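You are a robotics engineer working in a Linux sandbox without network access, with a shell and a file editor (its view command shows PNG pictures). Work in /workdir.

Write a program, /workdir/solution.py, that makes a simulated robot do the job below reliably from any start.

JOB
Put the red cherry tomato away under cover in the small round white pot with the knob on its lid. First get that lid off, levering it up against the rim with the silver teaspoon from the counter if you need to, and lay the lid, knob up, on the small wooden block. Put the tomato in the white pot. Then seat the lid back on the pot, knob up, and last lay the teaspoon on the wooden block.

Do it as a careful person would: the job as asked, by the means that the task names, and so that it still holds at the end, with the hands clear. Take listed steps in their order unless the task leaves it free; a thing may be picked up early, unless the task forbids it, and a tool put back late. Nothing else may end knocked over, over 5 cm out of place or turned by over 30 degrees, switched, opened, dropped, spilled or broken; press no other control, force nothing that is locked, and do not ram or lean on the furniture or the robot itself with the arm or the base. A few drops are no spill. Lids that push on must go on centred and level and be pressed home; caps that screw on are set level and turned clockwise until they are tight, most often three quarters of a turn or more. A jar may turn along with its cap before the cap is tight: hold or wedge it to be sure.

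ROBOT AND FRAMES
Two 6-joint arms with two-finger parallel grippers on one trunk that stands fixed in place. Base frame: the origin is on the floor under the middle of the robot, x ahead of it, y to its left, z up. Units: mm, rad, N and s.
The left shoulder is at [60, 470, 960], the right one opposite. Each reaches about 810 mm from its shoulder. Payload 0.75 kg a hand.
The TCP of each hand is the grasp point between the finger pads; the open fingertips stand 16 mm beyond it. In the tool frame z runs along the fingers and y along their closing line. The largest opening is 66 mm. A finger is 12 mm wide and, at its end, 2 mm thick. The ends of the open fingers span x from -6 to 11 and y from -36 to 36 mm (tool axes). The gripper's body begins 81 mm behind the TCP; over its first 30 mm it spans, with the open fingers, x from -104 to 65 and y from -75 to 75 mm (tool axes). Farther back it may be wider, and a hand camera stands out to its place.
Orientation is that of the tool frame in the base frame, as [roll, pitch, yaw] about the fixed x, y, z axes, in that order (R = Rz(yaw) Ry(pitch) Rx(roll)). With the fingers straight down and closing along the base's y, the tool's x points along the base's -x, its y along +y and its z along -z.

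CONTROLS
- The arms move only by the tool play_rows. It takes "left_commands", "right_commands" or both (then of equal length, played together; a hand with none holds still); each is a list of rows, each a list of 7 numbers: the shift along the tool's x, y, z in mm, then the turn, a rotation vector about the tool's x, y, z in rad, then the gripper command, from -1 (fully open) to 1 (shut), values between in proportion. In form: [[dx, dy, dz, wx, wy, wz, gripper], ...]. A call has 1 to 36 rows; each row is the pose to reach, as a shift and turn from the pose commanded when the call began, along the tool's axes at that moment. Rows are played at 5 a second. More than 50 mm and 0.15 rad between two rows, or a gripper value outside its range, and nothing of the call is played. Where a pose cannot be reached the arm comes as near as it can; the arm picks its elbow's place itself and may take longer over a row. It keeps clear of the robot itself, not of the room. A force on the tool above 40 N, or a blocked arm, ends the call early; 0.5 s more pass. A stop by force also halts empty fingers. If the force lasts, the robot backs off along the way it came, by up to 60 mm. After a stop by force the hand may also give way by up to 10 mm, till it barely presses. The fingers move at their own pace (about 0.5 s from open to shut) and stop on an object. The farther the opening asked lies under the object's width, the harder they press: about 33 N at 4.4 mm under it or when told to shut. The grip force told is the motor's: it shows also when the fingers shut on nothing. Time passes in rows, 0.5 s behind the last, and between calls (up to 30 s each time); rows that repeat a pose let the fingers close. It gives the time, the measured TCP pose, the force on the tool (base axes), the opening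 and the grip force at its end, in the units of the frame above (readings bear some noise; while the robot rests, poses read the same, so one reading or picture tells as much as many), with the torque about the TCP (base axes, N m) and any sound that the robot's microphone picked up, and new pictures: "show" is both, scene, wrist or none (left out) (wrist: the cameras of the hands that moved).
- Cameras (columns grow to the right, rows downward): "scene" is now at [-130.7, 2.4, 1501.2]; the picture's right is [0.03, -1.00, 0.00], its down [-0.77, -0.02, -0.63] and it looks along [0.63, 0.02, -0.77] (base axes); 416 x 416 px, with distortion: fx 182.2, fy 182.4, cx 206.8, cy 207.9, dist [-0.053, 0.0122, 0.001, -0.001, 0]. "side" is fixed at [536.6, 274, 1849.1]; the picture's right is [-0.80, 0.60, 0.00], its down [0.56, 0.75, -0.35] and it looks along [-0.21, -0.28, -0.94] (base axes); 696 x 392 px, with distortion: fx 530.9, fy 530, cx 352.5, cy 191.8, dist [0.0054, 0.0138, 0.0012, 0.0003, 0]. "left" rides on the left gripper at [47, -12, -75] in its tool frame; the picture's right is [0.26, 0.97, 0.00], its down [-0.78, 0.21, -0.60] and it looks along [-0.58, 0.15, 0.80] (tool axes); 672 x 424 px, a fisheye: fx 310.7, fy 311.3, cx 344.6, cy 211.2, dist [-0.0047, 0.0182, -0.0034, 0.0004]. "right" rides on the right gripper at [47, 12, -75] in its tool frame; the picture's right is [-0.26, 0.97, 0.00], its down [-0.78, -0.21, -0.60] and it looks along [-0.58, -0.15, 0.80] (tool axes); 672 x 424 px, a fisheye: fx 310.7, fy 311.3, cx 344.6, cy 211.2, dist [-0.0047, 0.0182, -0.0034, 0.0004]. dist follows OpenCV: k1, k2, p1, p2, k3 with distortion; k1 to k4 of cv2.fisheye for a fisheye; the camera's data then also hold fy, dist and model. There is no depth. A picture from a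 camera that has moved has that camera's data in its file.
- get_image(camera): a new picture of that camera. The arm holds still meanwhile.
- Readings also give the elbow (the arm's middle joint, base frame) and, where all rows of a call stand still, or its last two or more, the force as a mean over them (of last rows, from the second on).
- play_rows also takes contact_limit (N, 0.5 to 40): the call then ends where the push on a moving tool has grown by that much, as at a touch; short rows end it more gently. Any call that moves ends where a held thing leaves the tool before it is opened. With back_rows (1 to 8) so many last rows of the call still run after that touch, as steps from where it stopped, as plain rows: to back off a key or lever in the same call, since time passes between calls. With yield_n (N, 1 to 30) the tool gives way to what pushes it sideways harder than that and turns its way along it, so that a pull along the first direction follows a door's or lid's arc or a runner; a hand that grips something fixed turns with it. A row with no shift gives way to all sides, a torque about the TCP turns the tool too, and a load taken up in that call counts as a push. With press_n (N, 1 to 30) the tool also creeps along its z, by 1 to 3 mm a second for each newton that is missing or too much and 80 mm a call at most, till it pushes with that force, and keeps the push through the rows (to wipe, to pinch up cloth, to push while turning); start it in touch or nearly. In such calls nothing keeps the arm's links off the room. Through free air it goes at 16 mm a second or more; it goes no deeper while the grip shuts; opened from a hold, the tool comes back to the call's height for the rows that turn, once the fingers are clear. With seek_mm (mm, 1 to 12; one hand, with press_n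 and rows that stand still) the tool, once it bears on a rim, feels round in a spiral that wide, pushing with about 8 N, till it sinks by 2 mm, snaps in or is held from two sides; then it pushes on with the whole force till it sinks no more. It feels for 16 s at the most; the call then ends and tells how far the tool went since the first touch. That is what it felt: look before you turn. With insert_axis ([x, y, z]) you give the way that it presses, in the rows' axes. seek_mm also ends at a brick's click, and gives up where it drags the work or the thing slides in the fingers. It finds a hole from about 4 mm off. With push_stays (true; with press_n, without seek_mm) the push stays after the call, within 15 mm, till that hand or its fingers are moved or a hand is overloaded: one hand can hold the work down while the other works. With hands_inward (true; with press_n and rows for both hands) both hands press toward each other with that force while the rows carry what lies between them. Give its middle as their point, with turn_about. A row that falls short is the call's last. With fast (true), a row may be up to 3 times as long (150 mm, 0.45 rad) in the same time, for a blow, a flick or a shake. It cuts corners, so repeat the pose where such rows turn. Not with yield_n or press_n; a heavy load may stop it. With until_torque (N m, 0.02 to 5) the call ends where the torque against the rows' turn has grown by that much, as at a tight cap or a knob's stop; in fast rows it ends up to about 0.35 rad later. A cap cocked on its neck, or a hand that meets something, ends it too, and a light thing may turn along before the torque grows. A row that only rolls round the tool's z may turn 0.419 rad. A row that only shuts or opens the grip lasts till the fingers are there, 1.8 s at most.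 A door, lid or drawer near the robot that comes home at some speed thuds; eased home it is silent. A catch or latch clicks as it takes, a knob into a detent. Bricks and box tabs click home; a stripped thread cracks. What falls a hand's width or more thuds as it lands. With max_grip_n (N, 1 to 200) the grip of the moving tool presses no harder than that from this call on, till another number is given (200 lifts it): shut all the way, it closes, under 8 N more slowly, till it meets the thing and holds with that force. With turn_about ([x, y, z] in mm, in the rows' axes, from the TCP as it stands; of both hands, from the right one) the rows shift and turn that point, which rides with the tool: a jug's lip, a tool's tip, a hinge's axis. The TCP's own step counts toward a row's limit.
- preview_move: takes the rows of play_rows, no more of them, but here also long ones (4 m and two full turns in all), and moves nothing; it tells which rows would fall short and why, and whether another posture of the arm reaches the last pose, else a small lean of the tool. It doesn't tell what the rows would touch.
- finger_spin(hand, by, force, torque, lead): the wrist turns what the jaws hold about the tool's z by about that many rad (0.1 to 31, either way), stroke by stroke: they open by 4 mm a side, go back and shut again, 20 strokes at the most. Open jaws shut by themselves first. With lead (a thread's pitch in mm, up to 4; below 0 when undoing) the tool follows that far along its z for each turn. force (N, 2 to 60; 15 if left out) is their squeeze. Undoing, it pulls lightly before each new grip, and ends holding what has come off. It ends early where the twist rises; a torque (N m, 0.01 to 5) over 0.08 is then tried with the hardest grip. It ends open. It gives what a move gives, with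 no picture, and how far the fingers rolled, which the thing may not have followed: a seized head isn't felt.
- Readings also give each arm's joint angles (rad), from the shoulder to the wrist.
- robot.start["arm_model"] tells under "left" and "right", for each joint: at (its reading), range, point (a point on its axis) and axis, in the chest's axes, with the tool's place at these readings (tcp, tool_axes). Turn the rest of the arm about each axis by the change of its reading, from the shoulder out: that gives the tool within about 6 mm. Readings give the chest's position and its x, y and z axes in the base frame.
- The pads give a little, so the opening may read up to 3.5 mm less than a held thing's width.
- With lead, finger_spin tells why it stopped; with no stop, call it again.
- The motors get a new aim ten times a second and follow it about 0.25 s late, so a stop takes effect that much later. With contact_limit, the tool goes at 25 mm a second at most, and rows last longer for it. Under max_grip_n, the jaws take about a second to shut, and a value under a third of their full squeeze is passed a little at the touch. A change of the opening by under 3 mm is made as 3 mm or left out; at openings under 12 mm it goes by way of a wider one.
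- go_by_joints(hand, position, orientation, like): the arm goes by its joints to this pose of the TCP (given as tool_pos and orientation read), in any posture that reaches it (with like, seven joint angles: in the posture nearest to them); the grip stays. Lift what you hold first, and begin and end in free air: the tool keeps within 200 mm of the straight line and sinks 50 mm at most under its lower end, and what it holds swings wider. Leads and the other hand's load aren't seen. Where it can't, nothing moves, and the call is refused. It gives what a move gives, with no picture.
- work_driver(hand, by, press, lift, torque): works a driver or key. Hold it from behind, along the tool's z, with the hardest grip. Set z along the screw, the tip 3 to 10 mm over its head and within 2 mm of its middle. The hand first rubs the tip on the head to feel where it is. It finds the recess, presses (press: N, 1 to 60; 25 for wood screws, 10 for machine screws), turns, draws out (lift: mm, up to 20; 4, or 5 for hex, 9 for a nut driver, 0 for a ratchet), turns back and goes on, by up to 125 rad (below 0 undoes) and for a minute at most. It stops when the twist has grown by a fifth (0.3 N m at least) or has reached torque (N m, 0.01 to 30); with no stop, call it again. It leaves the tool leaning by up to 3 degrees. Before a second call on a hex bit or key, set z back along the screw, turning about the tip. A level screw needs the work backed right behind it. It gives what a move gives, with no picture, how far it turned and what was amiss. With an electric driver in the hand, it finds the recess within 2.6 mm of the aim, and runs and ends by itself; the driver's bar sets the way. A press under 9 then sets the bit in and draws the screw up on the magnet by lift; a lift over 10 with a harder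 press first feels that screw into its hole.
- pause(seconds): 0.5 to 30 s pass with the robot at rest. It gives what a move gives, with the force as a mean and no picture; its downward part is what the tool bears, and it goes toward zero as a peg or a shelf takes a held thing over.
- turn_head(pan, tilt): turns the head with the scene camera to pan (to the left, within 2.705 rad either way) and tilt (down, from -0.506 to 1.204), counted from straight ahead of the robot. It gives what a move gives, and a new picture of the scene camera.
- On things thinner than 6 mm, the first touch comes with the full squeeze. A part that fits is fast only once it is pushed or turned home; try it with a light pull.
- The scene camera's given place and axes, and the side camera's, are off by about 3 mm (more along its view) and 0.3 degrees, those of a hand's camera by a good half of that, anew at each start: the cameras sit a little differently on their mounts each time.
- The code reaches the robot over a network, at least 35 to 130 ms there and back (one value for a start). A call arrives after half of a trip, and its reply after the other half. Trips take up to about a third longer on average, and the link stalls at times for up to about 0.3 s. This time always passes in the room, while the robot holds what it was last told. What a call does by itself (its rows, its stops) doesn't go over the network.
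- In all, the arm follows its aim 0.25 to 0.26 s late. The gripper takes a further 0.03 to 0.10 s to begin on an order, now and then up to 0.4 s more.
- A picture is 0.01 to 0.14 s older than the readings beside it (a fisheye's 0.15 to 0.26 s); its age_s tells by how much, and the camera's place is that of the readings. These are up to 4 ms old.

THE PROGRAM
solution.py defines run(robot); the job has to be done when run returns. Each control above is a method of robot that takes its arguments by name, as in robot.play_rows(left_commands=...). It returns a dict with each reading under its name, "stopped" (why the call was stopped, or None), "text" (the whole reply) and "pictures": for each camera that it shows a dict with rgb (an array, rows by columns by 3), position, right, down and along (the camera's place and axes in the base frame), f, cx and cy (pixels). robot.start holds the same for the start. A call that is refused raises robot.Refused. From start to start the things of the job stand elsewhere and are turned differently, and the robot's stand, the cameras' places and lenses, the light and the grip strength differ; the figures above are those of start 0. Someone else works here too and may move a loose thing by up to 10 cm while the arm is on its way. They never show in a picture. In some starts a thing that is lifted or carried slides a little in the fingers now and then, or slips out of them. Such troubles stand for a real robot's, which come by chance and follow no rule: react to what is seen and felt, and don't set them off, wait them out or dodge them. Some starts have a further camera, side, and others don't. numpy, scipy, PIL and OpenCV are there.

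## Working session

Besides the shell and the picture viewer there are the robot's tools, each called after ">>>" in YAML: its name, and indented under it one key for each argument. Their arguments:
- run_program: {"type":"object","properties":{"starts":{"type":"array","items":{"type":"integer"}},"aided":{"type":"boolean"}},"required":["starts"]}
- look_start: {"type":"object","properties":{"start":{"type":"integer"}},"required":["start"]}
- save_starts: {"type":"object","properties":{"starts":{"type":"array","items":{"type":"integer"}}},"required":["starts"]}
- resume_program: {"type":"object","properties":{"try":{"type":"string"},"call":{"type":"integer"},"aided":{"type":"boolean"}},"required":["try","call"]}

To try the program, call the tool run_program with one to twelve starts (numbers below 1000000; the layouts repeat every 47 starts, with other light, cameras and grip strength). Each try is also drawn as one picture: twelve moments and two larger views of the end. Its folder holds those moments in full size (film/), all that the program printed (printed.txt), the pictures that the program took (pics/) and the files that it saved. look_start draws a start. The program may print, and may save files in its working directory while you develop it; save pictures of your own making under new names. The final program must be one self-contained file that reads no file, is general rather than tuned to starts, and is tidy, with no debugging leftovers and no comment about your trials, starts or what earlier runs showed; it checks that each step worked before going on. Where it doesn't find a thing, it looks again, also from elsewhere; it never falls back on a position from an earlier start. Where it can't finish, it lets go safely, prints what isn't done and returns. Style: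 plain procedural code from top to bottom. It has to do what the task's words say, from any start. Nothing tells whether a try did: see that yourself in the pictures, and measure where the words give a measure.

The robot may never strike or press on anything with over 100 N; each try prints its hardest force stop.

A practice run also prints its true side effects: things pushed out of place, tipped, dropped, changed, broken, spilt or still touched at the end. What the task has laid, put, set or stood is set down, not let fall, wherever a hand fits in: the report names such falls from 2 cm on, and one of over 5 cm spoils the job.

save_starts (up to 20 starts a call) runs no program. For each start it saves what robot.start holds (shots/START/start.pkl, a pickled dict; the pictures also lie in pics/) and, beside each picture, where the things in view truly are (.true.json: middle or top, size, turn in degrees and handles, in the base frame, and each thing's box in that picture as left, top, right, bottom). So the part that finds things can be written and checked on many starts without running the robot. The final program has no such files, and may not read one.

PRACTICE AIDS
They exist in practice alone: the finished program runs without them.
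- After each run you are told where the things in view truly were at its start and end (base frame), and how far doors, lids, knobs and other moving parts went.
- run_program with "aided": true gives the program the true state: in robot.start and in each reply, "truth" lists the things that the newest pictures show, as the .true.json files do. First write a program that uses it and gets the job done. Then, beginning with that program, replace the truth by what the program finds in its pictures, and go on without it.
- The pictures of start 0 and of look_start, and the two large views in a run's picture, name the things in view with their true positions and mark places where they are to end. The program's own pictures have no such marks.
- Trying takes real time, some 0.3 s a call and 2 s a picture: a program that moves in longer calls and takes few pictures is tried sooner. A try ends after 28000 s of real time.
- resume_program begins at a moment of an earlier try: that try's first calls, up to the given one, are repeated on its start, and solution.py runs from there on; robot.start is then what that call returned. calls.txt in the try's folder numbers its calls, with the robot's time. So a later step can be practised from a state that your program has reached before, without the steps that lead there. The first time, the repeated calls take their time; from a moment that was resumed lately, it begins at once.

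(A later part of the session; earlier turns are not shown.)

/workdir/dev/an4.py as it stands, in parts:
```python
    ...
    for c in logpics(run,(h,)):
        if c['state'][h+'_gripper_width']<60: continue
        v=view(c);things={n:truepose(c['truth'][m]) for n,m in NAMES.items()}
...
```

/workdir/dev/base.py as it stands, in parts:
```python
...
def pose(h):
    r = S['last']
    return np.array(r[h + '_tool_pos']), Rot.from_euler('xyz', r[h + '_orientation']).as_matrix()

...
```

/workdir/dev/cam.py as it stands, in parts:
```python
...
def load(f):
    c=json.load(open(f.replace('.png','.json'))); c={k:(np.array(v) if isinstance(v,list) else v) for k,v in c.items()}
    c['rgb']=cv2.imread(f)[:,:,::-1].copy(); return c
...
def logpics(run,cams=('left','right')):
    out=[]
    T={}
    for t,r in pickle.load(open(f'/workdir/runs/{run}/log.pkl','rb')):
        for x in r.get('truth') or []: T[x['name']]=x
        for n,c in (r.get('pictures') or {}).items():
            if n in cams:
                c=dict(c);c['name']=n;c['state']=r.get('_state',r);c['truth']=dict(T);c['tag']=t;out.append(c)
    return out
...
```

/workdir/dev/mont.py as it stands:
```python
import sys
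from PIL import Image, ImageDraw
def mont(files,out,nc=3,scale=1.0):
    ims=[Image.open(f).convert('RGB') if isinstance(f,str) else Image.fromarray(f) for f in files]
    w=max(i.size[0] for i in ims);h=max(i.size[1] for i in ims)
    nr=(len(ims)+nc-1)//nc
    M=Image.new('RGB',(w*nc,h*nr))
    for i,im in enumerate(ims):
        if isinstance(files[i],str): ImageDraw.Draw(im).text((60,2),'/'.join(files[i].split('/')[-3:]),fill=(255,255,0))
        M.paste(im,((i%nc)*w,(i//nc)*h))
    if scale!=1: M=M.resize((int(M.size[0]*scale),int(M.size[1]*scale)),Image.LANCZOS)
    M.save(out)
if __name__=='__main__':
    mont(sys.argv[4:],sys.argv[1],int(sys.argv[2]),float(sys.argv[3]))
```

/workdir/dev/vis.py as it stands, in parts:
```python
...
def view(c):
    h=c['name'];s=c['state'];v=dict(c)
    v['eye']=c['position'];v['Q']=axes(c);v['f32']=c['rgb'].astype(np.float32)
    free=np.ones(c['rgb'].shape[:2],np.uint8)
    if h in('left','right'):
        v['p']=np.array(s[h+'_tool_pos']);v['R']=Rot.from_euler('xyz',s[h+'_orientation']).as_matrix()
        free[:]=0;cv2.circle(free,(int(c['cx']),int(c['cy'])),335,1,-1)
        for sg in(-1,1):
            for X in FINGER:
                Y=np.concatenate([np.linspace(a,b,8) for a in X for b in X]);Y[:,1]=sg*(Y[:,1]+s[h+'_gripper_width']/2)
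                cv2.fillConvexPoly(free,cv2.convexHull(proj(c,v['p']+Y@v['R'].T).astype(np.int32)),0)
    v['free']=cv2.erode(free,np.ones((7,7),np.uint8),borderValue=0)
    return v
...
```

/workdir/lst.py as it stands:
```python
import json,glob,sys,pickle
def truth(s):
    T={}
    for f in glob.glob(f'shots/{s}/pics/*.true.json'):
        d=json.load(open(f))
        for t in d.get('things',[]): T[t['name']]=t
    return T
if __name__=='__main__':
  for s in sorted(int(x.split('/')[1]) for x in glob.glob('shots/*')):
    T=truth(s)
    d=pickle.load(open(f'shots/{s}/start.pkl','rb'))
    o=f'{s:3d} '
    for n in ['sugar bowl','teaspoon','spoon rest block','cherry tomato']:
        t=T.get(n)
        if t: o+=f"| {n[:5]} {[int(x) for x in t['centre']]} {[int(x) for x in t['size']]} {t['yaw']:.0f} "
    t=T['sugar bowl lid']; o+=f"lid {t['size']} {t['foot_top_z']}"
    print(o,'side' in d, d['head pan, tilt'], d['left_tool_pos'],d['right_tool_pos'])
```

View /workdir/pics/a.png

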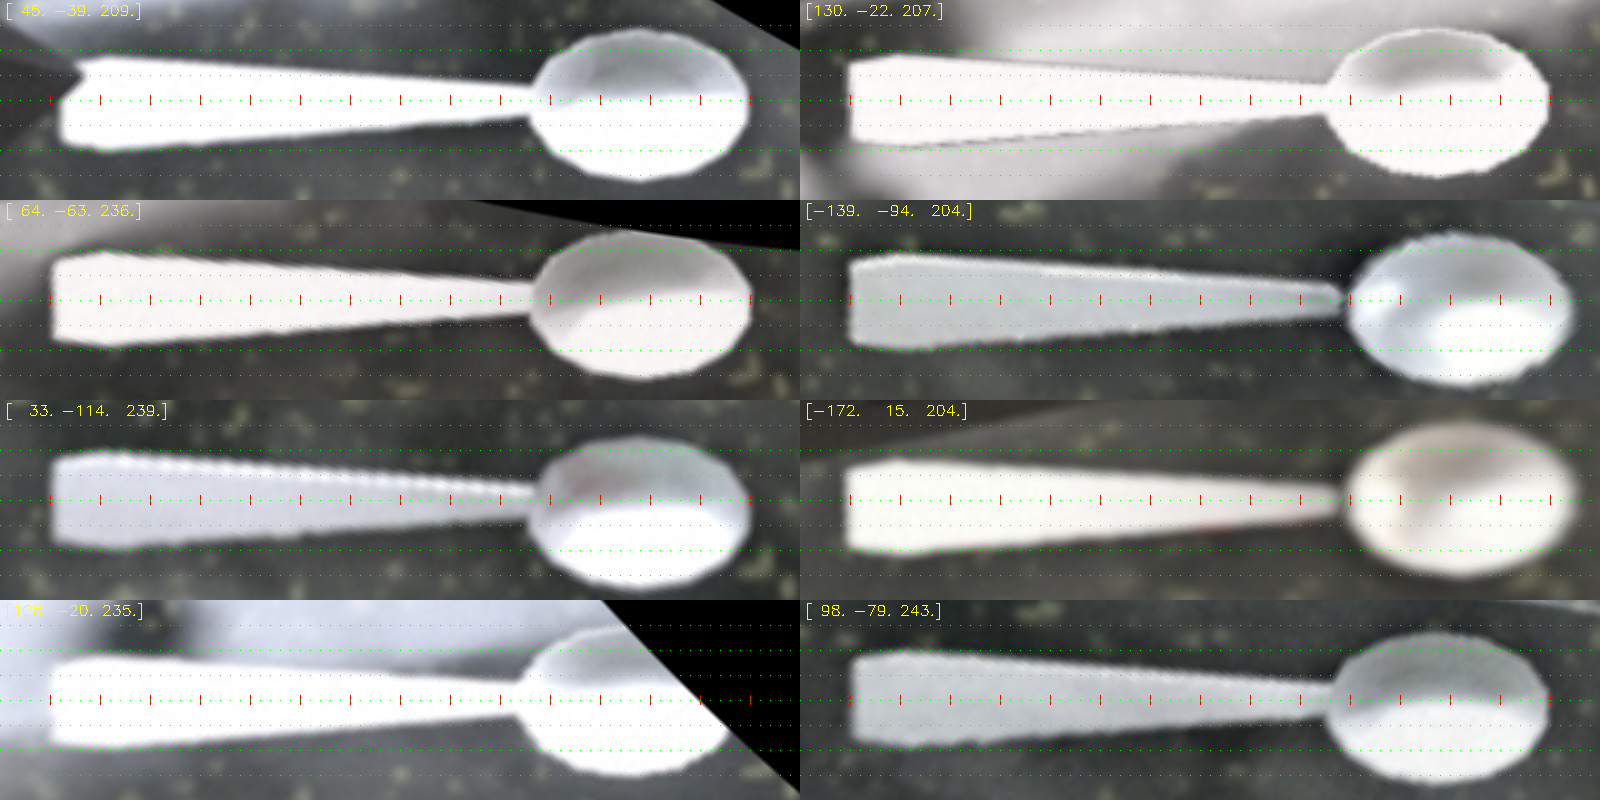

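View /workdir/pics/b.png

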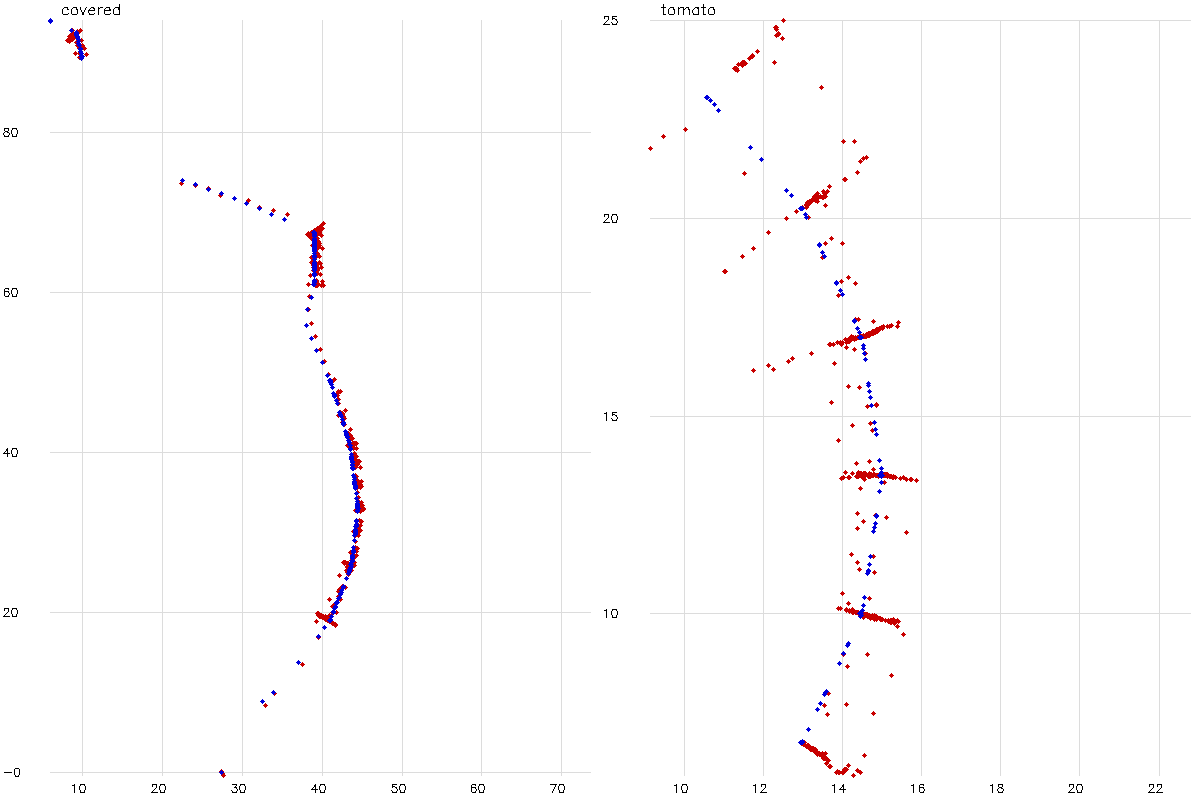

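```bash
mkdir -p /workdir/src && cd /workdir && cat > src/p1.py <<'E'
"""Put the cherry tomato away in the small white pot, close the pot, and lay the teaspoon on the block.

Things are found by fitting their outlines to the pictures. Every fit also calibrates the arm that
carries the camera, so all poses here are true poses in the base frame (mm, rad), not readings.
A pose is a pair (position, rotation matrix); a thing's origin is the middle of its foot.
"""
import cv2
import numpy as np
from scipy.spatial.transform import Rotation

STATE = {}


# ---------------------------------------------------------------- geometry

UP = np.array([0.0, 0.0, 1.0])


def length(v):
    return np.linalg.norm(v, axis=-1)


def unit(v):
    return v / np.maximum(length(v), 1e-12)[..., None]


def turn(vector):
    return Rotation.from_rotvec(vector).as_matrix()


def turn_vector(matrix):
    return Rotation.from_matrix(matrix).as_rotvec()


def about_z(angle):
    c, s = np.cos(angle), np.sin(angle)
    return np.array([[c, -s, 0], [s, c, 0], [0, 0, 1]])


def about_y(angle):
    c, s = np.cos(angle), np.sin(angle)
    return np.array([[c, 0, s], [0, 1, 0], [-s, 0, c]])


def heading(v):
    return np.arctan2(v[1], v[0])


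def tilt(rotation):
    return np.arccos(np.clip(rotation[2, 2], -1, 1))


def carry_over(lever):
    """Maps a small shift and turn of a body to those of its point at the end of the lever."""
    matrix = np.eye(6)
    matrix[:3, 3:] = np.cross(lever, np.eye(3))
    return matrix


# ---------------------------------------------------------------- shapes, each a list of convex parts

def lathe(profile, n=48):
    a = np.arange(n) * 2 * np.pi / n
    return np.concatenate([np.c_[r * np.cos(a), r * np.sin(a), np.full(n, z)] for r, z in profile])


def ellipsoid(radii, centre, n=32, rings=13):
    a = np.linspace(-np.pi / 2, np.pi / 2, rings)
    return lathe(zip(np.cos(a), np.sin(a)), n) * radii + centre


def lattice(xs, ys, zs):
    return np.array([[x, y, z] for x in xs for y in ys for z in zs], float)


def fill(corners, n):
    return np.concatenate([np.linspace(a, b, n) for i, a in enumerate(corners) for b in corners[:i]])


COUNTER = 915.0
BLOCK_HEIGHT = 40.0
POT_HEIGHT = 65.0
POT_MOUTH = 33.0
LID_SEAT = 58.0

POT = [lathe([(27.5, 0), (27.5, 4)]),
       lathe([(27, 4), (35, 11), (40.8, 19), (43.7, 26), (44.6, 33), (43.7, 41), (41.2, 49), (38.3, 56)]),
       lathe([(38.3, 57), (39.2, 61), (39.2, POT_HEIGHT)])]
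LID = [lathe([(32, 0), (32, 7)]),
       lathe([(39.2, 7), (39.2, 9.6), (30, 13.5), (20, 17), (8, 19.5)]),
       lathe([(5, 19), (5, 28)]),
       lathe([(6, 26), (9.2, 28.5), (9.9, 31.5), (9.1, 34.3), (6, 36)])]
COVERED_POT = POT + [part + LID_SEAT * UP for part in LID[1:]]
SHAPES = {
    "pot": POT,
    "lid": LID,
    "block": [np.concatenate([ellipsoid(3, c, 12, 7) for c in lattice((-67, 67), (-37, 37), (3, 37))])],
    "tomato": [ellipsoid([15, 15, 13.8], 13.6 * UP)],
    "spoon": [lathe([(1, 7), (0.7, 2.5), (0.3, 0.3)], 24) * [22, 15, 1] + [49, 0, 0],
              np.concatenate([lattice([x], (-y, y), (1.5, 3.5)) for x, y in ((-70, 7.3), (-58, 9), (29, 2.6))])],
    "crock": [lathe([(48, 0), (59, 15), (60, 60), (57, 118), (35, 128)]), lathe([(9, 125), (13, 140)])],
}
THINGS = list(SHAPES)
HALF_TURNS = {"block": 1, "spoon": 2}

# Room that each thing takes up, as rounded boxes: half length, half width, corner radius, height.
ROOM = {"pot": [(0, 0, 45, 50), (0, 0, 40, 65)], "lid": [(0, 0, 40, 17), (0, 0, 10, 36)],
        "block": [(70, 40, 0, 40)], "tomato": [(0, 0, 15, 30)], "spoon": [(58, 0, 14, 7)],
        "crock": [(0, 0, 65, 130), (0, 0, 20, 142)]}

# One finger in the tool frame, with y counted from its pad, and the rest of the hand.
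FINGER = [np.concatenate([lattice((-4, 8.5), (0, 2.5), [17]), lattice([20], (6, 26), [-40]),
                          lattice([-23], (6, 28), [-57])]),
          np.concatenate([lattice([x], (7, 29), [z]) for x, z in
                          ((20, -39), (26, -45), (27, -53), (19, -62), (19, -81), (-15, -81), (-15, -57))])]
FINGER_POINTS = np.unique(np.concatenate([fill(part, 4) for part in FINGER]).round(), axis=0)
BODY_POINTS = np.concatenate([lattice((-35, 0, 35), np.linspace(-78, 78, 7), (-81, -110, -140)),
                              lattice((-104, -80, -55), (-35, 0, 35), (-81, -125)),
                              lattice((50, 67), (-35, 0, 35), (-72, -95, -120)),
                              lathe([(42, z) for z in (-165, -195, -225)], 8)])


def shape(name):
    return COVERED_POT if name == "pot" and STATE["covered"] else SHAPES[name]


def both_fingers(points, opening):
    side = points + [0, opening / 2, 0]
    return side, side * [1, -1, 1]


# ---------------------------------------------------------------- kinematics

UPPER_ARM, FOREARM, WRIST_TO_TCP = 305.9, 300.0, 199.7
SHOULDERS = {"left": np.array([60.0, 470.0, 960.0]), "right": np.array([60.0, -470.0, 960.0])}
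HANDS = list(SHOULDERS)

# Joint ranges in use: swing, shoulder, elbow, forearm roll, wrist bend, hand roll.
JOINT_LOW = np.array([-2.0, -0.6, 0.42, -1.45, 0.25, -2.9])
JOINT_HIGH = np.array([2.0, 1.33, 2.3, 1.45, 2.1, 2.9])


def tool_pose(hand, q):
    forearm = about_z(q[0]) @ about_y(q[1] + q[2])
    tool = forearm @ about_z(q[3]) @ about_y(q[4]) @ about_z(q[5])
    elbow = SHOULDERS[hand] + UPPER_ARM * (about_z(q[0]) @ about_y(q[1]))[:, 2]
    return elbow + FOREARM * forearm[:, 2] + WRIST_TO_TCP * tool[:, 2], tool


def joints_for(hand, position, rotation):
    wrist = position - WRIST_TO_TCP * rotation[:, 2] - SHOULDERS[hand]
    elbow = np.arccos(np.clip((wrist @ wrist - UPPER_ARM ** 2 - FOREARM ** 2) / (2 * UPPER_ARM * FOREARM), -1, 1))
    shoulder = (np.arctan2(length(wrist[:2]), wrist[2])
                - np.arctan2(FOREARM * np.sin(elbow), UPPER_ARM + FOREARM * np.cos(elbow)))
    rest = (about_z(heading(wrist)) @ about_y(shoulder + elbow)).T @ rotation
    return np.array([heading(wrist), shoulder, elbow,
                     heading(rest[:, 2]), tilt(rest), np.arctan2(rest[2, 1], -rest[2, 0])])


def in_range(q):
    return bool(np.all((q > JOINT_LOW) & (q < JOINT_HIGH)))


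def jacobian(hand, q):
    position, rotation = tool_pose(hand, q)
    nudged = [tool_pose(hand, q + dq) for dq in np.eye(6) * 1e-5]
    return np.array([np.r_[p - position, turn_vector(r @ rotation.T)] for p, r in nudged]).T / 1e-5


def pointing(yaw, lean):
    """Fingers down, their tips leaning out toward yaw; the closing line stays level."""
    return about_z(yaw) @ about_y(np.pi - lean)


def outward(hand, position):
    return heading(position - SHOULDERS[hand])


def read_pose(hand):
    readings = STATE["readings"]
    return (np.array(readings[hand + "_tool_pos"], float),
            Rotation.from_euler("xyz", readings[hand + "_orientation"]).as_matrix())


def true_joints(hand):
    return joints_for(hand, *read_pose(hand)) + STATE["offsets"][hand][:6]


def true_pose(hand):
    return tool_pose(hand, true_joints(hand))


def opening(hand):
    return STATE["readings"][hand + "_gripper_width"]


# ---------------------------------------------------------------- pictures

def project(view, points):
    """Pixels of points in the base frame."""
    x, y, z = np.moveaxis((points - view["eye"]).astype(np.float32) @ view["axes"].astype(np.float32), -1, 0)
    k = [float(c) for c in view["dist"]]
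    if view["model"] == "fisheye":
        r = np.hypot(x, y) + 1e-6
        angle = np.arctan2(r, z)
        a2 = angle * angle
        scale = angle * (1 + a2 * (k[0] + a2 * (k[1] + a2 * (k[2] + a2 * k[3])))) / r
        u, v = x * scale, y * scale
    else:
        x, y = x / np.maximum(z, 1), y / np.maximum(z, 1)
        r2 = np.minimum(x * x + y * y, 4)
        scale = 1 + r2 * (k[0] + r2 * (k[1] + r2 * k[4]))
        u = x * scale + 2 * k[2] * x * y + k[3] * (r2 + 2 * x * x)
        v = y * scale + 2 * k[3] * x * y + k[2] * (r2 + 2 * y * y)
    return np.stack([view["f"] * u + view["cx"], view["fy"] * v + view["cy"]], -1).astype(np.float32)


def sample(image, pixels):
    return cv2.remap(image, np.clip(pixels, -9, 9999).astype(np.float32), None, cv2.INTER_LINEAR)


def blank_out(mask, view, points):
    cv2.fillConvexPoly(mask, cv2.convexHull(np.clip(project(view, points), -999, 1999).astype(np.int32)), 0)


def make_view(camera, picture):
    """A picture with its camera's pose and a mask of the pixels that the fingers leave free."""
    view = {"dist": np.zeros(5), "model": "radial", "fy": picture["f"], **picture, "camera": camera}
    view["colour"] = np.asarray(picture["rgb"], np.float32)
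    view["eye"] = np.array(picture["position"], float)
    view["axes"] = np.array([picture["right"], picture["down"], picture["along"]], float).T
    free = np.ones(view["colour"].shape[:2], np.float32)
    if camera in HANDS:
        position, rotation = read_pose(camera)
        view["joints"] = joints_for(camera, position, rotation)
        view["mount"] = (rotation.T @ (view["eye"] - position), rotation.T @ view["axes"])
        free = cv2.circle(0 * free, (int(view["cx"]), int(view["cy"])), int(1.08 * view["f"]), 1, -1)
        for part in FINGER:
            for finger in both_fingers(fill(part, 8), opening(camera)):
                blank_out(free, view, position + finger @ rotation.T)
        calibrate(view)
    view["free"] = cv2.erode(free, np.ones((9, 9)), borderValue=0)
    return view


def calibrate(view):
    """Gives a hand camera's view the pose that the arm's latest calibration yields."""
    hand = view["camera"]
    if hand in HANDS:
        offsets = STATE["offsets"][hand]
        view["tool"] = position, rotation = tool_pose(hand, view["joints"] + offsets[:6])
        view["eye"] = position + rotation @ (view["mount"][0] + offsets[6:])
        view["axes"] = rotation @ view["mount"][1]


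def take_view(camera):
    return make_view(camera, STATE["robot"].get_image(camera=camera)["pictures"][camera])


def likeness(view, name, floor):
    """A grey picture in which the thing is brighter than what it stands on."""
    red, green, blue = np.moveaxis(view["colour"], 2, 0)
    if name == "block":
        return np.minimum(red, green) - 0.85 * blue
    if name == "tomato":
        return 0.5 * (red - green) * np.clip((green - blue + 6) / 16, 0, 1)
    if name == "crock":
        return 0.5 * (red - green)
    if name == "spoon":
        return blue - green if floor > COUNTER + 20 else (red + green + blue) / 3
    return np.minimum(np.minimum(red, green), blue)


def outline(parts, pose, eye, count):
    """Points on a shape's outline as seen from the eye, and their outward normals."""
    origin, rotation = pose
    rays = [part @ rotation.T + (origin - eye) for part in parts]
    along = unit(np.concatenate(rays).mean(0))
    across = unit(np.cross(along, [0.3, 0.5, 0.1]))
    sideways = np.stack([across, np.cross(along, across)], 1)
    hulls = []
    for part in rays:
        flat = part @ sideways / np.maximum(part @ along, 1)[:, None]
        first = cv2.convexHull((1000 * flat).astype(np.float32), returnPoints=False)[:, 0]
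        second = np.roll(first, -1)
        arc = np.r_[0, np.cumsum(length(flat[second] - flat[first]))]
        hulls.append((part[first], part[second], unit(np.cross(part[second], part[first])), arc))
    step = max(hull[3][-1] for hull in hulls) / count
    points, normals = [], []
    for i, (first, second, normal, arc) in enumerate(hulls):
        s = np.arange(step / 2, arc[-1], step)
        k = np.searchsorted(arc, s) - 1
        spots = first[k] + ((s - arc[k]) / np.diff(arc)[k])[:, None] * (second - first)[k]
        outside = np.ones(len(spots), bool)
        for other in hulls[:i] + hulls[i + 1:]:
            outside &= (spots @ other[2].T).max(1) > 0
        points.append(spots[outside] + eye)
        normals.append(normal[k][outside])
    return np.concatenate(points), np.concatenate(normals)


def search(view, image, free, name, centre, reach):
    """The likeliest few upright poses of the thing within reach (along x and y) of the centre."""
    distance = length(centre - view["eye"])
    step = max(0.9 * distance / view["f"], 2.5)
    margin = step if name in ("spoon", "tomato") else 1.3 * step
    tiles = np.ceil(np.array(reach) / (0.2 * distance)).astype(int)
    half = np.array(reach) / tiles
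    shifts = lattice(*[np.arange(-h, h + step, step) for h in half], [0])[:, None]
    found = []
    for middle in centre + lattice(*[h * np.arange(1 - n, n, 2) for h, n in zip(half, tiles)], [0]):
        if length(project(view, middle) - [view["cx"], view["cy"]]) > 1.5 * view["f"]:
            continue
        for yaw in np.radians(np.arange(0, max(1, 180 * HALF_TURNS.get(name, 0)), 7.5)):
            points, normals = outline(shape(name), (middle, about_z(yaw)), view["eye"], 26)
            inner = project(view, points - margin * normals + shifts)
            outer = project(view, points + 1.3 * margin * normals + shifts)
            seen = sample(free, inner) * sample(free, outer)
            contrast = np.clip((sample(image, inner) - sample(image, outer) - 8) / 35, -1, 1)
            score = (seen * contrast).sum(1) / (seen.sum(1) + 0.3 * len(points))
            found.append((score.max(), middle + shifts[score.argmax(), 0], yaw))
    best = []
    for score, position, yaw in sorted(found, key=lambda item: -item[0]):
        if len(best) < 4 and score > 0.1 and all(length(position - p) > 10 or abs(yaw - y) > 0.4 for p, y in best):
            best.append((position, yaw))
    return [(position, about_z(yaw)) for position, yaw in best]


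def find_edges(view, image, free, name, pose, reach):
    """For the visible outline: pixels per mm, how far out the nearest edge lies, and its strength."""
    points, normals = outline(shape(name), pose, view["eye"], 140)
    pixels = project(view, points)
    across = project(view, points + normals) - pixels
    s = np.arange(-reach - 1.5, reach + 1.6, 0.5)
    probes = pixels[:, None] + s[:, None] * unit(across)[:, None]
    values = sample(image, probes)
    drop = (values[:, :-4] - values[:, 4:]) * sample(free, probes)[:, 2:-2]
    s = s[2:-2]
    j = np.argmax((drop * np.exp(-0.5 * (s / reach) ** 2))[:, 1:-1], 1) + 1
    before, strength, after = (drop[np.arange(len(j)), j + d] for d in (-1, 0, 1))
    offset = s[j] + 0.25 * np.clip((after - before) / np.maximum(2 * strength - before - after, 1e-3), -1, 1)
    seen = sample(free, pixels[None])[0] > 0.99
    return seen.mean(), [a[seen] for a in (points, normals, length(across), offset, strength)]


def fit(view, image, free, name, guess, spread):
    """Fits the outline to the picture's edges; spread is the guess's uncertainty (shift, turn)."""
    origin, rotation = guess
    prior = np.diag(1 / np.r_[spread, 0.5] ** 2)
    pixels_per_mm = view["f"] / length(origin - view["eye"])
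    blur = 0.0
    for reach in np.round(np.geomspace(max(3, (4 if name == "spoon" else 7) * pixels_per_mm), 2.5, 12)):
        share, (points, normals, scale, offset, strength) = find_edges(
            view, image, free, name, (origin, rotation), reach)
        if share < 0.2:
            return None
        offset = offset - blur
        slope = np.c_[normals * scale[:, None], np.cross(points - origin, normals) * scale[:, None], 1 + 0 * scale]
        weight = np.clip(strength / 35, 0, 1) / (1 + (3 * offset / reach) ** 2) * 0.2 * min(1, pixels_per_mm)
        information = prior + slope.T @ (slope * weight[:, None])
        drift = np.r_[origin - guess[0], turn_vector(rotation @ guess[1].T), blur]
        change = np.linalg.solve(information, slope.T @ (weight * offset) - prior @ drift)
        origin, rotation, blur = origin + change[:3], turn(change[3:6]) @ rotation, blur + change[6]
    matched = (abs(offset) < np.clip(0.6 * pixels_per_mm, 0.9, 2)) * np.clip((strength - 6) / 12, 0, 1)
    return {"pose": (origin, rotation), "covariance": np.linalg.inv(information)[:6, :6],
            "quality": matched.mean() * share / (share + 0.08) * 1.08, "share": share}


def free_pixels(view, name):
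    """The view's mask without the other things that hide this one or have its colour."""
    free = view["free"].copy()
    others = {other: pose_of(other, view.get("tool")) for other in STATE["poses"] if other != name}
    for other, (origin, rotation) in others.items():
        hides = {"block": ("pot", "lid"), "pot": ("lid", "tomato"), "spoon": ("pot",), "lid": ("pot",)}
        if other in hides.get(name, ()) and not STATE["covered"] * (other == "lid"):
            for part in shape(other):
                blank_out(free, view, origin + 1.06 * part @ rotation.T)
    return free


def spot(view, name, centre, reach):
    """The best fit of the thing standing near the centre, or None if the picture does not show it."""
    image, free = likeness(view, name, centre[2]), free_pixels(view, name)
    if view["camera"] in HANDS:
        doubt = np.sqrt(STATE["covariance"].diagonal()[slot(view["camera"])][:5].sum())
        spread = [30, 30, 6 + 200 * doubt, 0.03 + doubt, 0.03 + doubt, 0.5]
    else:
        spread = [30, 30, 2, 0.01, 0.01, 0.5]
    guesses = search(view, image, free, name, centre, reach)
    fits = [fit(view, image, free, name, guess, spread) for guess in guesses]
    fits = [f for f in fits if f and f["quality"] > 0.55 and tilt(f["pose"][1]) < 4 * spread[3] + 0.1
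            and abs(f["pose"][0][2] - centre[2]) < 3 * spread[2]]
    return max(fits, key=lambda f: f["quality"], default=None)


# ---------------------------------------------------------------- what is known of the arms and the things

# One Kalman filter holds each arm's six joint offsets and camera shift, and each thing's pose.
OFFSET_SPREAD = np.array([0.022, 0.009, 0.012, 0.05, 0.03, 0.04, 1, 1, 1])
OFFSET_DRIFT = np.array([0.001, 0.001, 0.0015, 0.003, 0.003, 0.004, 0, 0, 0])


def slot(name):
    first = 9 * HANDS.index(name) if name in HANDS else 18 + 6 * THINGS.index(name)
    return slice(first, first + (9 if name in HANDS else 6))


def pose_of(name, tool=None):
    if name == STATE["held"]:
        position, rotation = tool or true_pose(STATE["holder"])
        return position + rotation @ STATE["in_hand"][0], rotation @ STATE["in_hand"][1]
    return STATE["poses"][name]


def stands_at(name, pose, floor, doubt=40):
    """Notes that the thing stands upright on the floor, and forgets where it stood before."""
    STATE["poses"][name] = (np.r_[pose[0][:2], floor], about_z(heading(pose[1][:, 0])))
    covariance, place = STATE["covariance"], slot(name)
    covariance[place, :] = covariance[:, place] = 0
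    lying = 0.05 if name == "tomato" else 0.006
    covariance[place, place] = np.diag(np.array([doubt, doubt, 0.4, lying, lying, 0.5]) ** 2)


def learn(view, name, fitted, floor):
    """Lets a fit correct both the thing's pose and the calibration of the arm that saw it."""
    hand, (origin, rotation) = view["camera"], fitted["pose"]
    lever = carry_over(origin - view["eye"])
    wobble = [0.3] * 3 + [0.002] * 3 if hand in HANDS else [3] * 3 + [0.005] * 3
    noise = fitted["covariance"] + lever @ np.diag(wobble) ** 2 @ lever.T
    covariance = STATE["covariance"]
    sees = np.zeros((6, len(covariance)))
    sees[:, slot(name)] = np.eye(6)
    if hand in HANDS:
        moves = carry_over(origin - view["tool"][0]) @ jacobian(hand, view["joints"])
        sees[:, slot(hand)] = -np.c_[moves, np.r_[view["tool"][1], np.zeros((3, 3))]]
        travelled = length(view["joints"] - STATE["last_look"].get(hand, view["joints"]))
        covariance[slot(hand), slot(hand)] += np.diag(OFFSET_DRIFT ** 2) * min(1, 2 * travelled)
        STATE["last_look"][hand] = view["joints"]
    for moved in (name not in STATE["poses"], True):
        if moved:
            stands_at(name, fitted["pose"], floor)
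        known, turned = STATE["poses"][name]
        seen = rotation @ about_z(np.pi) if name == "block" and rotation[:, 0] @ turned[:, 0] < 0 else rotation
        surprise = np.r_[origin - known, turn_vector(seen @ turned.T) if name in HALF_TURNS
                         else np.r_[np.cross(turned[:, 2], rotation[:, 2])[:2], 0]]
        expected = noise + sees @ covariance @ sees.T
        misfit = surprise @ np.linalg.solve(expected, surprise)
        if misfit < 30 and abs(known[2] - floor) < 10:
            break
    if misfit > 60:
        return False
    gain = np.linalg.solve(expected, sees @ covariance).T
    change = gain @ surprise
    covariance -= gain @ expected @ gain.T
    for arm in HANDS:
        STATE["offsets"][arm] = STATE["offsets"][arm] + change[slot(arm)]
    for thing, (position, turned) in STATE["poses"].items():
        STATE["poses"][thing] = (position + change[slot(thing)][:3], turn(change[slot(thing)][3:]) @ turned)
    calibrate(view)
    return True


def sight(view, name, reach):
    """Looks for the thing round its known place; True if the picture shows it there."""
    centre = STATE["poses"][name][0]
    fitted = spot(view, name, centre, (reach, reach))
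    return fitted is not None and learn(view, name, fitted, centre[2])


def begin(robot):
    STATE.update(robot=robot, readings=robot.start, covered=True, held=None, holder=None, in_hand=None,
                 poses={}, last_look={}, aims={}, anchored={}, grips={hand: -1.0 for hand in HANDS},
                 offsets={hand: np.zeros(9) for hand in HANDS},
                 covariance=np.diag(np.r_[OFFSET_SPREAD, OFFSET_SPREAD, np.ones(6 * len(THINGS))] ** 2))


WORK_CENTRE = np.array([480.0, 0.0, COUNTER])
WORK_REACH = (230, 440)
E
cat > dev/tv1.py <<'E'
import sys,time,pickle; sys.path.insert(0,'/workdir/dev'); sys.path.insert(0,'/workdir')
exec(open('/workdir/src/p1.py').read())
from lst import truth
from mont import mont
import types
np.set_printoptions(suppress=True,linewidth=200)
NM={'pot':'sugar bowl','block':'spoon rest block','tomato':'cherry tomato','spoon':'teaspoon','crock':'salt crock'}
cam=sys.argv[1]
for s in range(20):
    d=pickle.load(open(f'/workdir/shots/{s}/start.pkl','rb'));T=truth(s)
    begin(types.SimpleNamespace(start=d))
    v=make_view(cam,d['pictures'][cam]);o=f'{s:2d}';t0=time.time()
    for n in ['pot','block','tomato','crock','spoon']:
        f=spot(v,n,WORK_CENTRE,WORK_REACH)
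        if f is None: o+=f' | {n} NONE';continue
        ok=learn(v,n,f,COUNTER)
        t=T.get(NM[n]);e=(STATE['poses'][n][0][:2]-t['centre'][:2]).round() if t else STATE['poses'][n][0][:2].round()
        o+=f" | {n} {e} q{f['quality']:.2f}"+('' if ok else ' REJ')
        if n in HALF_TURNS: o+=f" {(np.degrees(heading(f['pose'][1][:,0]))-t['yaw']+90*HALF_TURNS[n])%(180*HALF_TURNS[n])-90*HALF_TURNS[n]:.0f}"
    print(o,round(time.time()-t0,1),flush=True)
E
python3 dev/tv1.py scene
```

```text
 0 | pot [5. 8.] q0.98 | block [4. 9.] q1.00 1 | tomato [3. 9.] q0.94 | crock NONE | spoon [4. 8.] q0.93 -173 4.3
 1 | pot [-5.  1.] q1.00 | block [-4. -1.] q0.69 -1 | tomato [-5.  2.] q0.86 | crock [ 691. -177.] q1.00 | spoon [-6.  1.] q0.97 -0 6.8
 2 | pot [7. 4.] q1.00 | block [6. 6.] q1.00 0 | tomato [4. 3.] q0.92 | crock [ 604. -168.] q1.00 | spoon [4. 4.] q0.99 -0 4.2
 3 | pot [-2.  2.] q1.00 | block [-1.  2.] q0.92 0 | tomato [-4.  3.] q0.96 | crock [ 645. -157.] q1.00 | spoon [-2.  3.] q1.00 0 5.5
 4 | pot [6. 5.] q1.00 | block [6. 5.] q1.00 -0 | tomato [4. 4.] q0.90 | crock [ 654. -108.] q1.00 | spoon [5. 5.] q0.99 0 5.7
 5 | pot [3. 2.] q0.99 | block [3. 3.] q1.00 0 | tomato [4. 1.] q0.91 | crock [ 627. -108.] q1.00 | spoon [2. 2.] q0.98 0 5.6
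 6 | pot [0. 1.] q1.00 | block [2. 1.] q1.00 0 | tomato [-1.  1.] q0.95 | crock NONE | spoon [-3.  0.] q0.98 -1 6.3
 7 | pot [3. 7.] q1.00 | block [3. 7.] q1.00 -0 | tomato [2. 8.] q0.92 | crock NONE | spoon [3. 7.] q1.00 -0 6.8
 8 | pot [6. 4.] q1.00 | block [5. 3.] q0.97 -0 | tomato [3. 5.] q1.00 | crock [ 651. -112.] q1.00 | spoon [5. 6.] q0.96 -173 3.9
 9 | pot [ 8. -2.] q1.00 | block [9. 1.] q0.85 0 | tomato [ 5. -4.] q1.00 | crock [ 659. -141.] q1.00 | spoon [ 7. -3.] q1.00 -0 3.9
10 | pot [0. 1.] q0.99 | block [1. 3.] q0.76 -0 | tomato [-3. -1.] q0.99 | crock NONE | spoon [-2.  2.] q0.99 0 5.7
11 | pot [10. -2.] q1.00 | block [11.  1.] q1.00 -0 | tomato [10. -3.] q0.96 | crock [ 621. -113.] q1.00 | spoon [ 7. -2.] q0.95 1 4.2
12 | pot [-10.   4.] q1.00 | block [-9.  4.] q1.00 -0 | tomato [-14.   6.] q0.99 | crock [582. -72.] q1.00 | spoon [-10.   6.] q1.00 0 6.0
13 | pot [-6.  3.] q1.00 | block [-4.  2.] q1.00 -0 | tomato [-8.  4.] q0.89 | crock [ 612. -104.] q1.00 | spoon [-6.  4.] q0.98 -0 5.1
14 | pot [ 6. -1.] q1.00 | block [5. 1.] q0.97 -0 | tomato [ 3. -2.] q0.93 | crock [654. -87.] q1.00 | spoon [ 3. -1.] q0.99 1 5.6
15 | pot [-3. -0.] q1.00 | block [-2. -2.] q1.00 0 | tomato [-6.  2.] q0.86 | crock [ 566. -107.] q1.00 | spoon [-3.  2.] q0.92 0 3.7
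16 | pot [-2.  4.] q1.00 | block [-0.  5.] q0.94 1 | tomato [-3.  6.] q0.99 | crock [ 644. -138.] q1.00 | spoon [-1.  5.] q1.00 0 5.8
17 | pot [-3. -1.] q1.00 | block [-2. -1.] q1.00 -0 | tomato [-5.  0.] q0.89 | crock NONE | spoon [-4. -0.] q0.99 0 5.4
18 | pot [2. 3.] q1.00 | block [3. 5.] q1.00 -1 | tomato [-1.  4.] q0.94 | crock [ 598. -116.] q1.00 | spoon [-1.  3.] q0.97 -2 4.8
19 | pot [ 3. -0.] q1.00 | block [3. 1.] q1.00 -1 | tomato [-1.  0.] q0.93 | crock [598. -80.] q1.00 | spoon [1. 0.] q1.00 0 5.0
```

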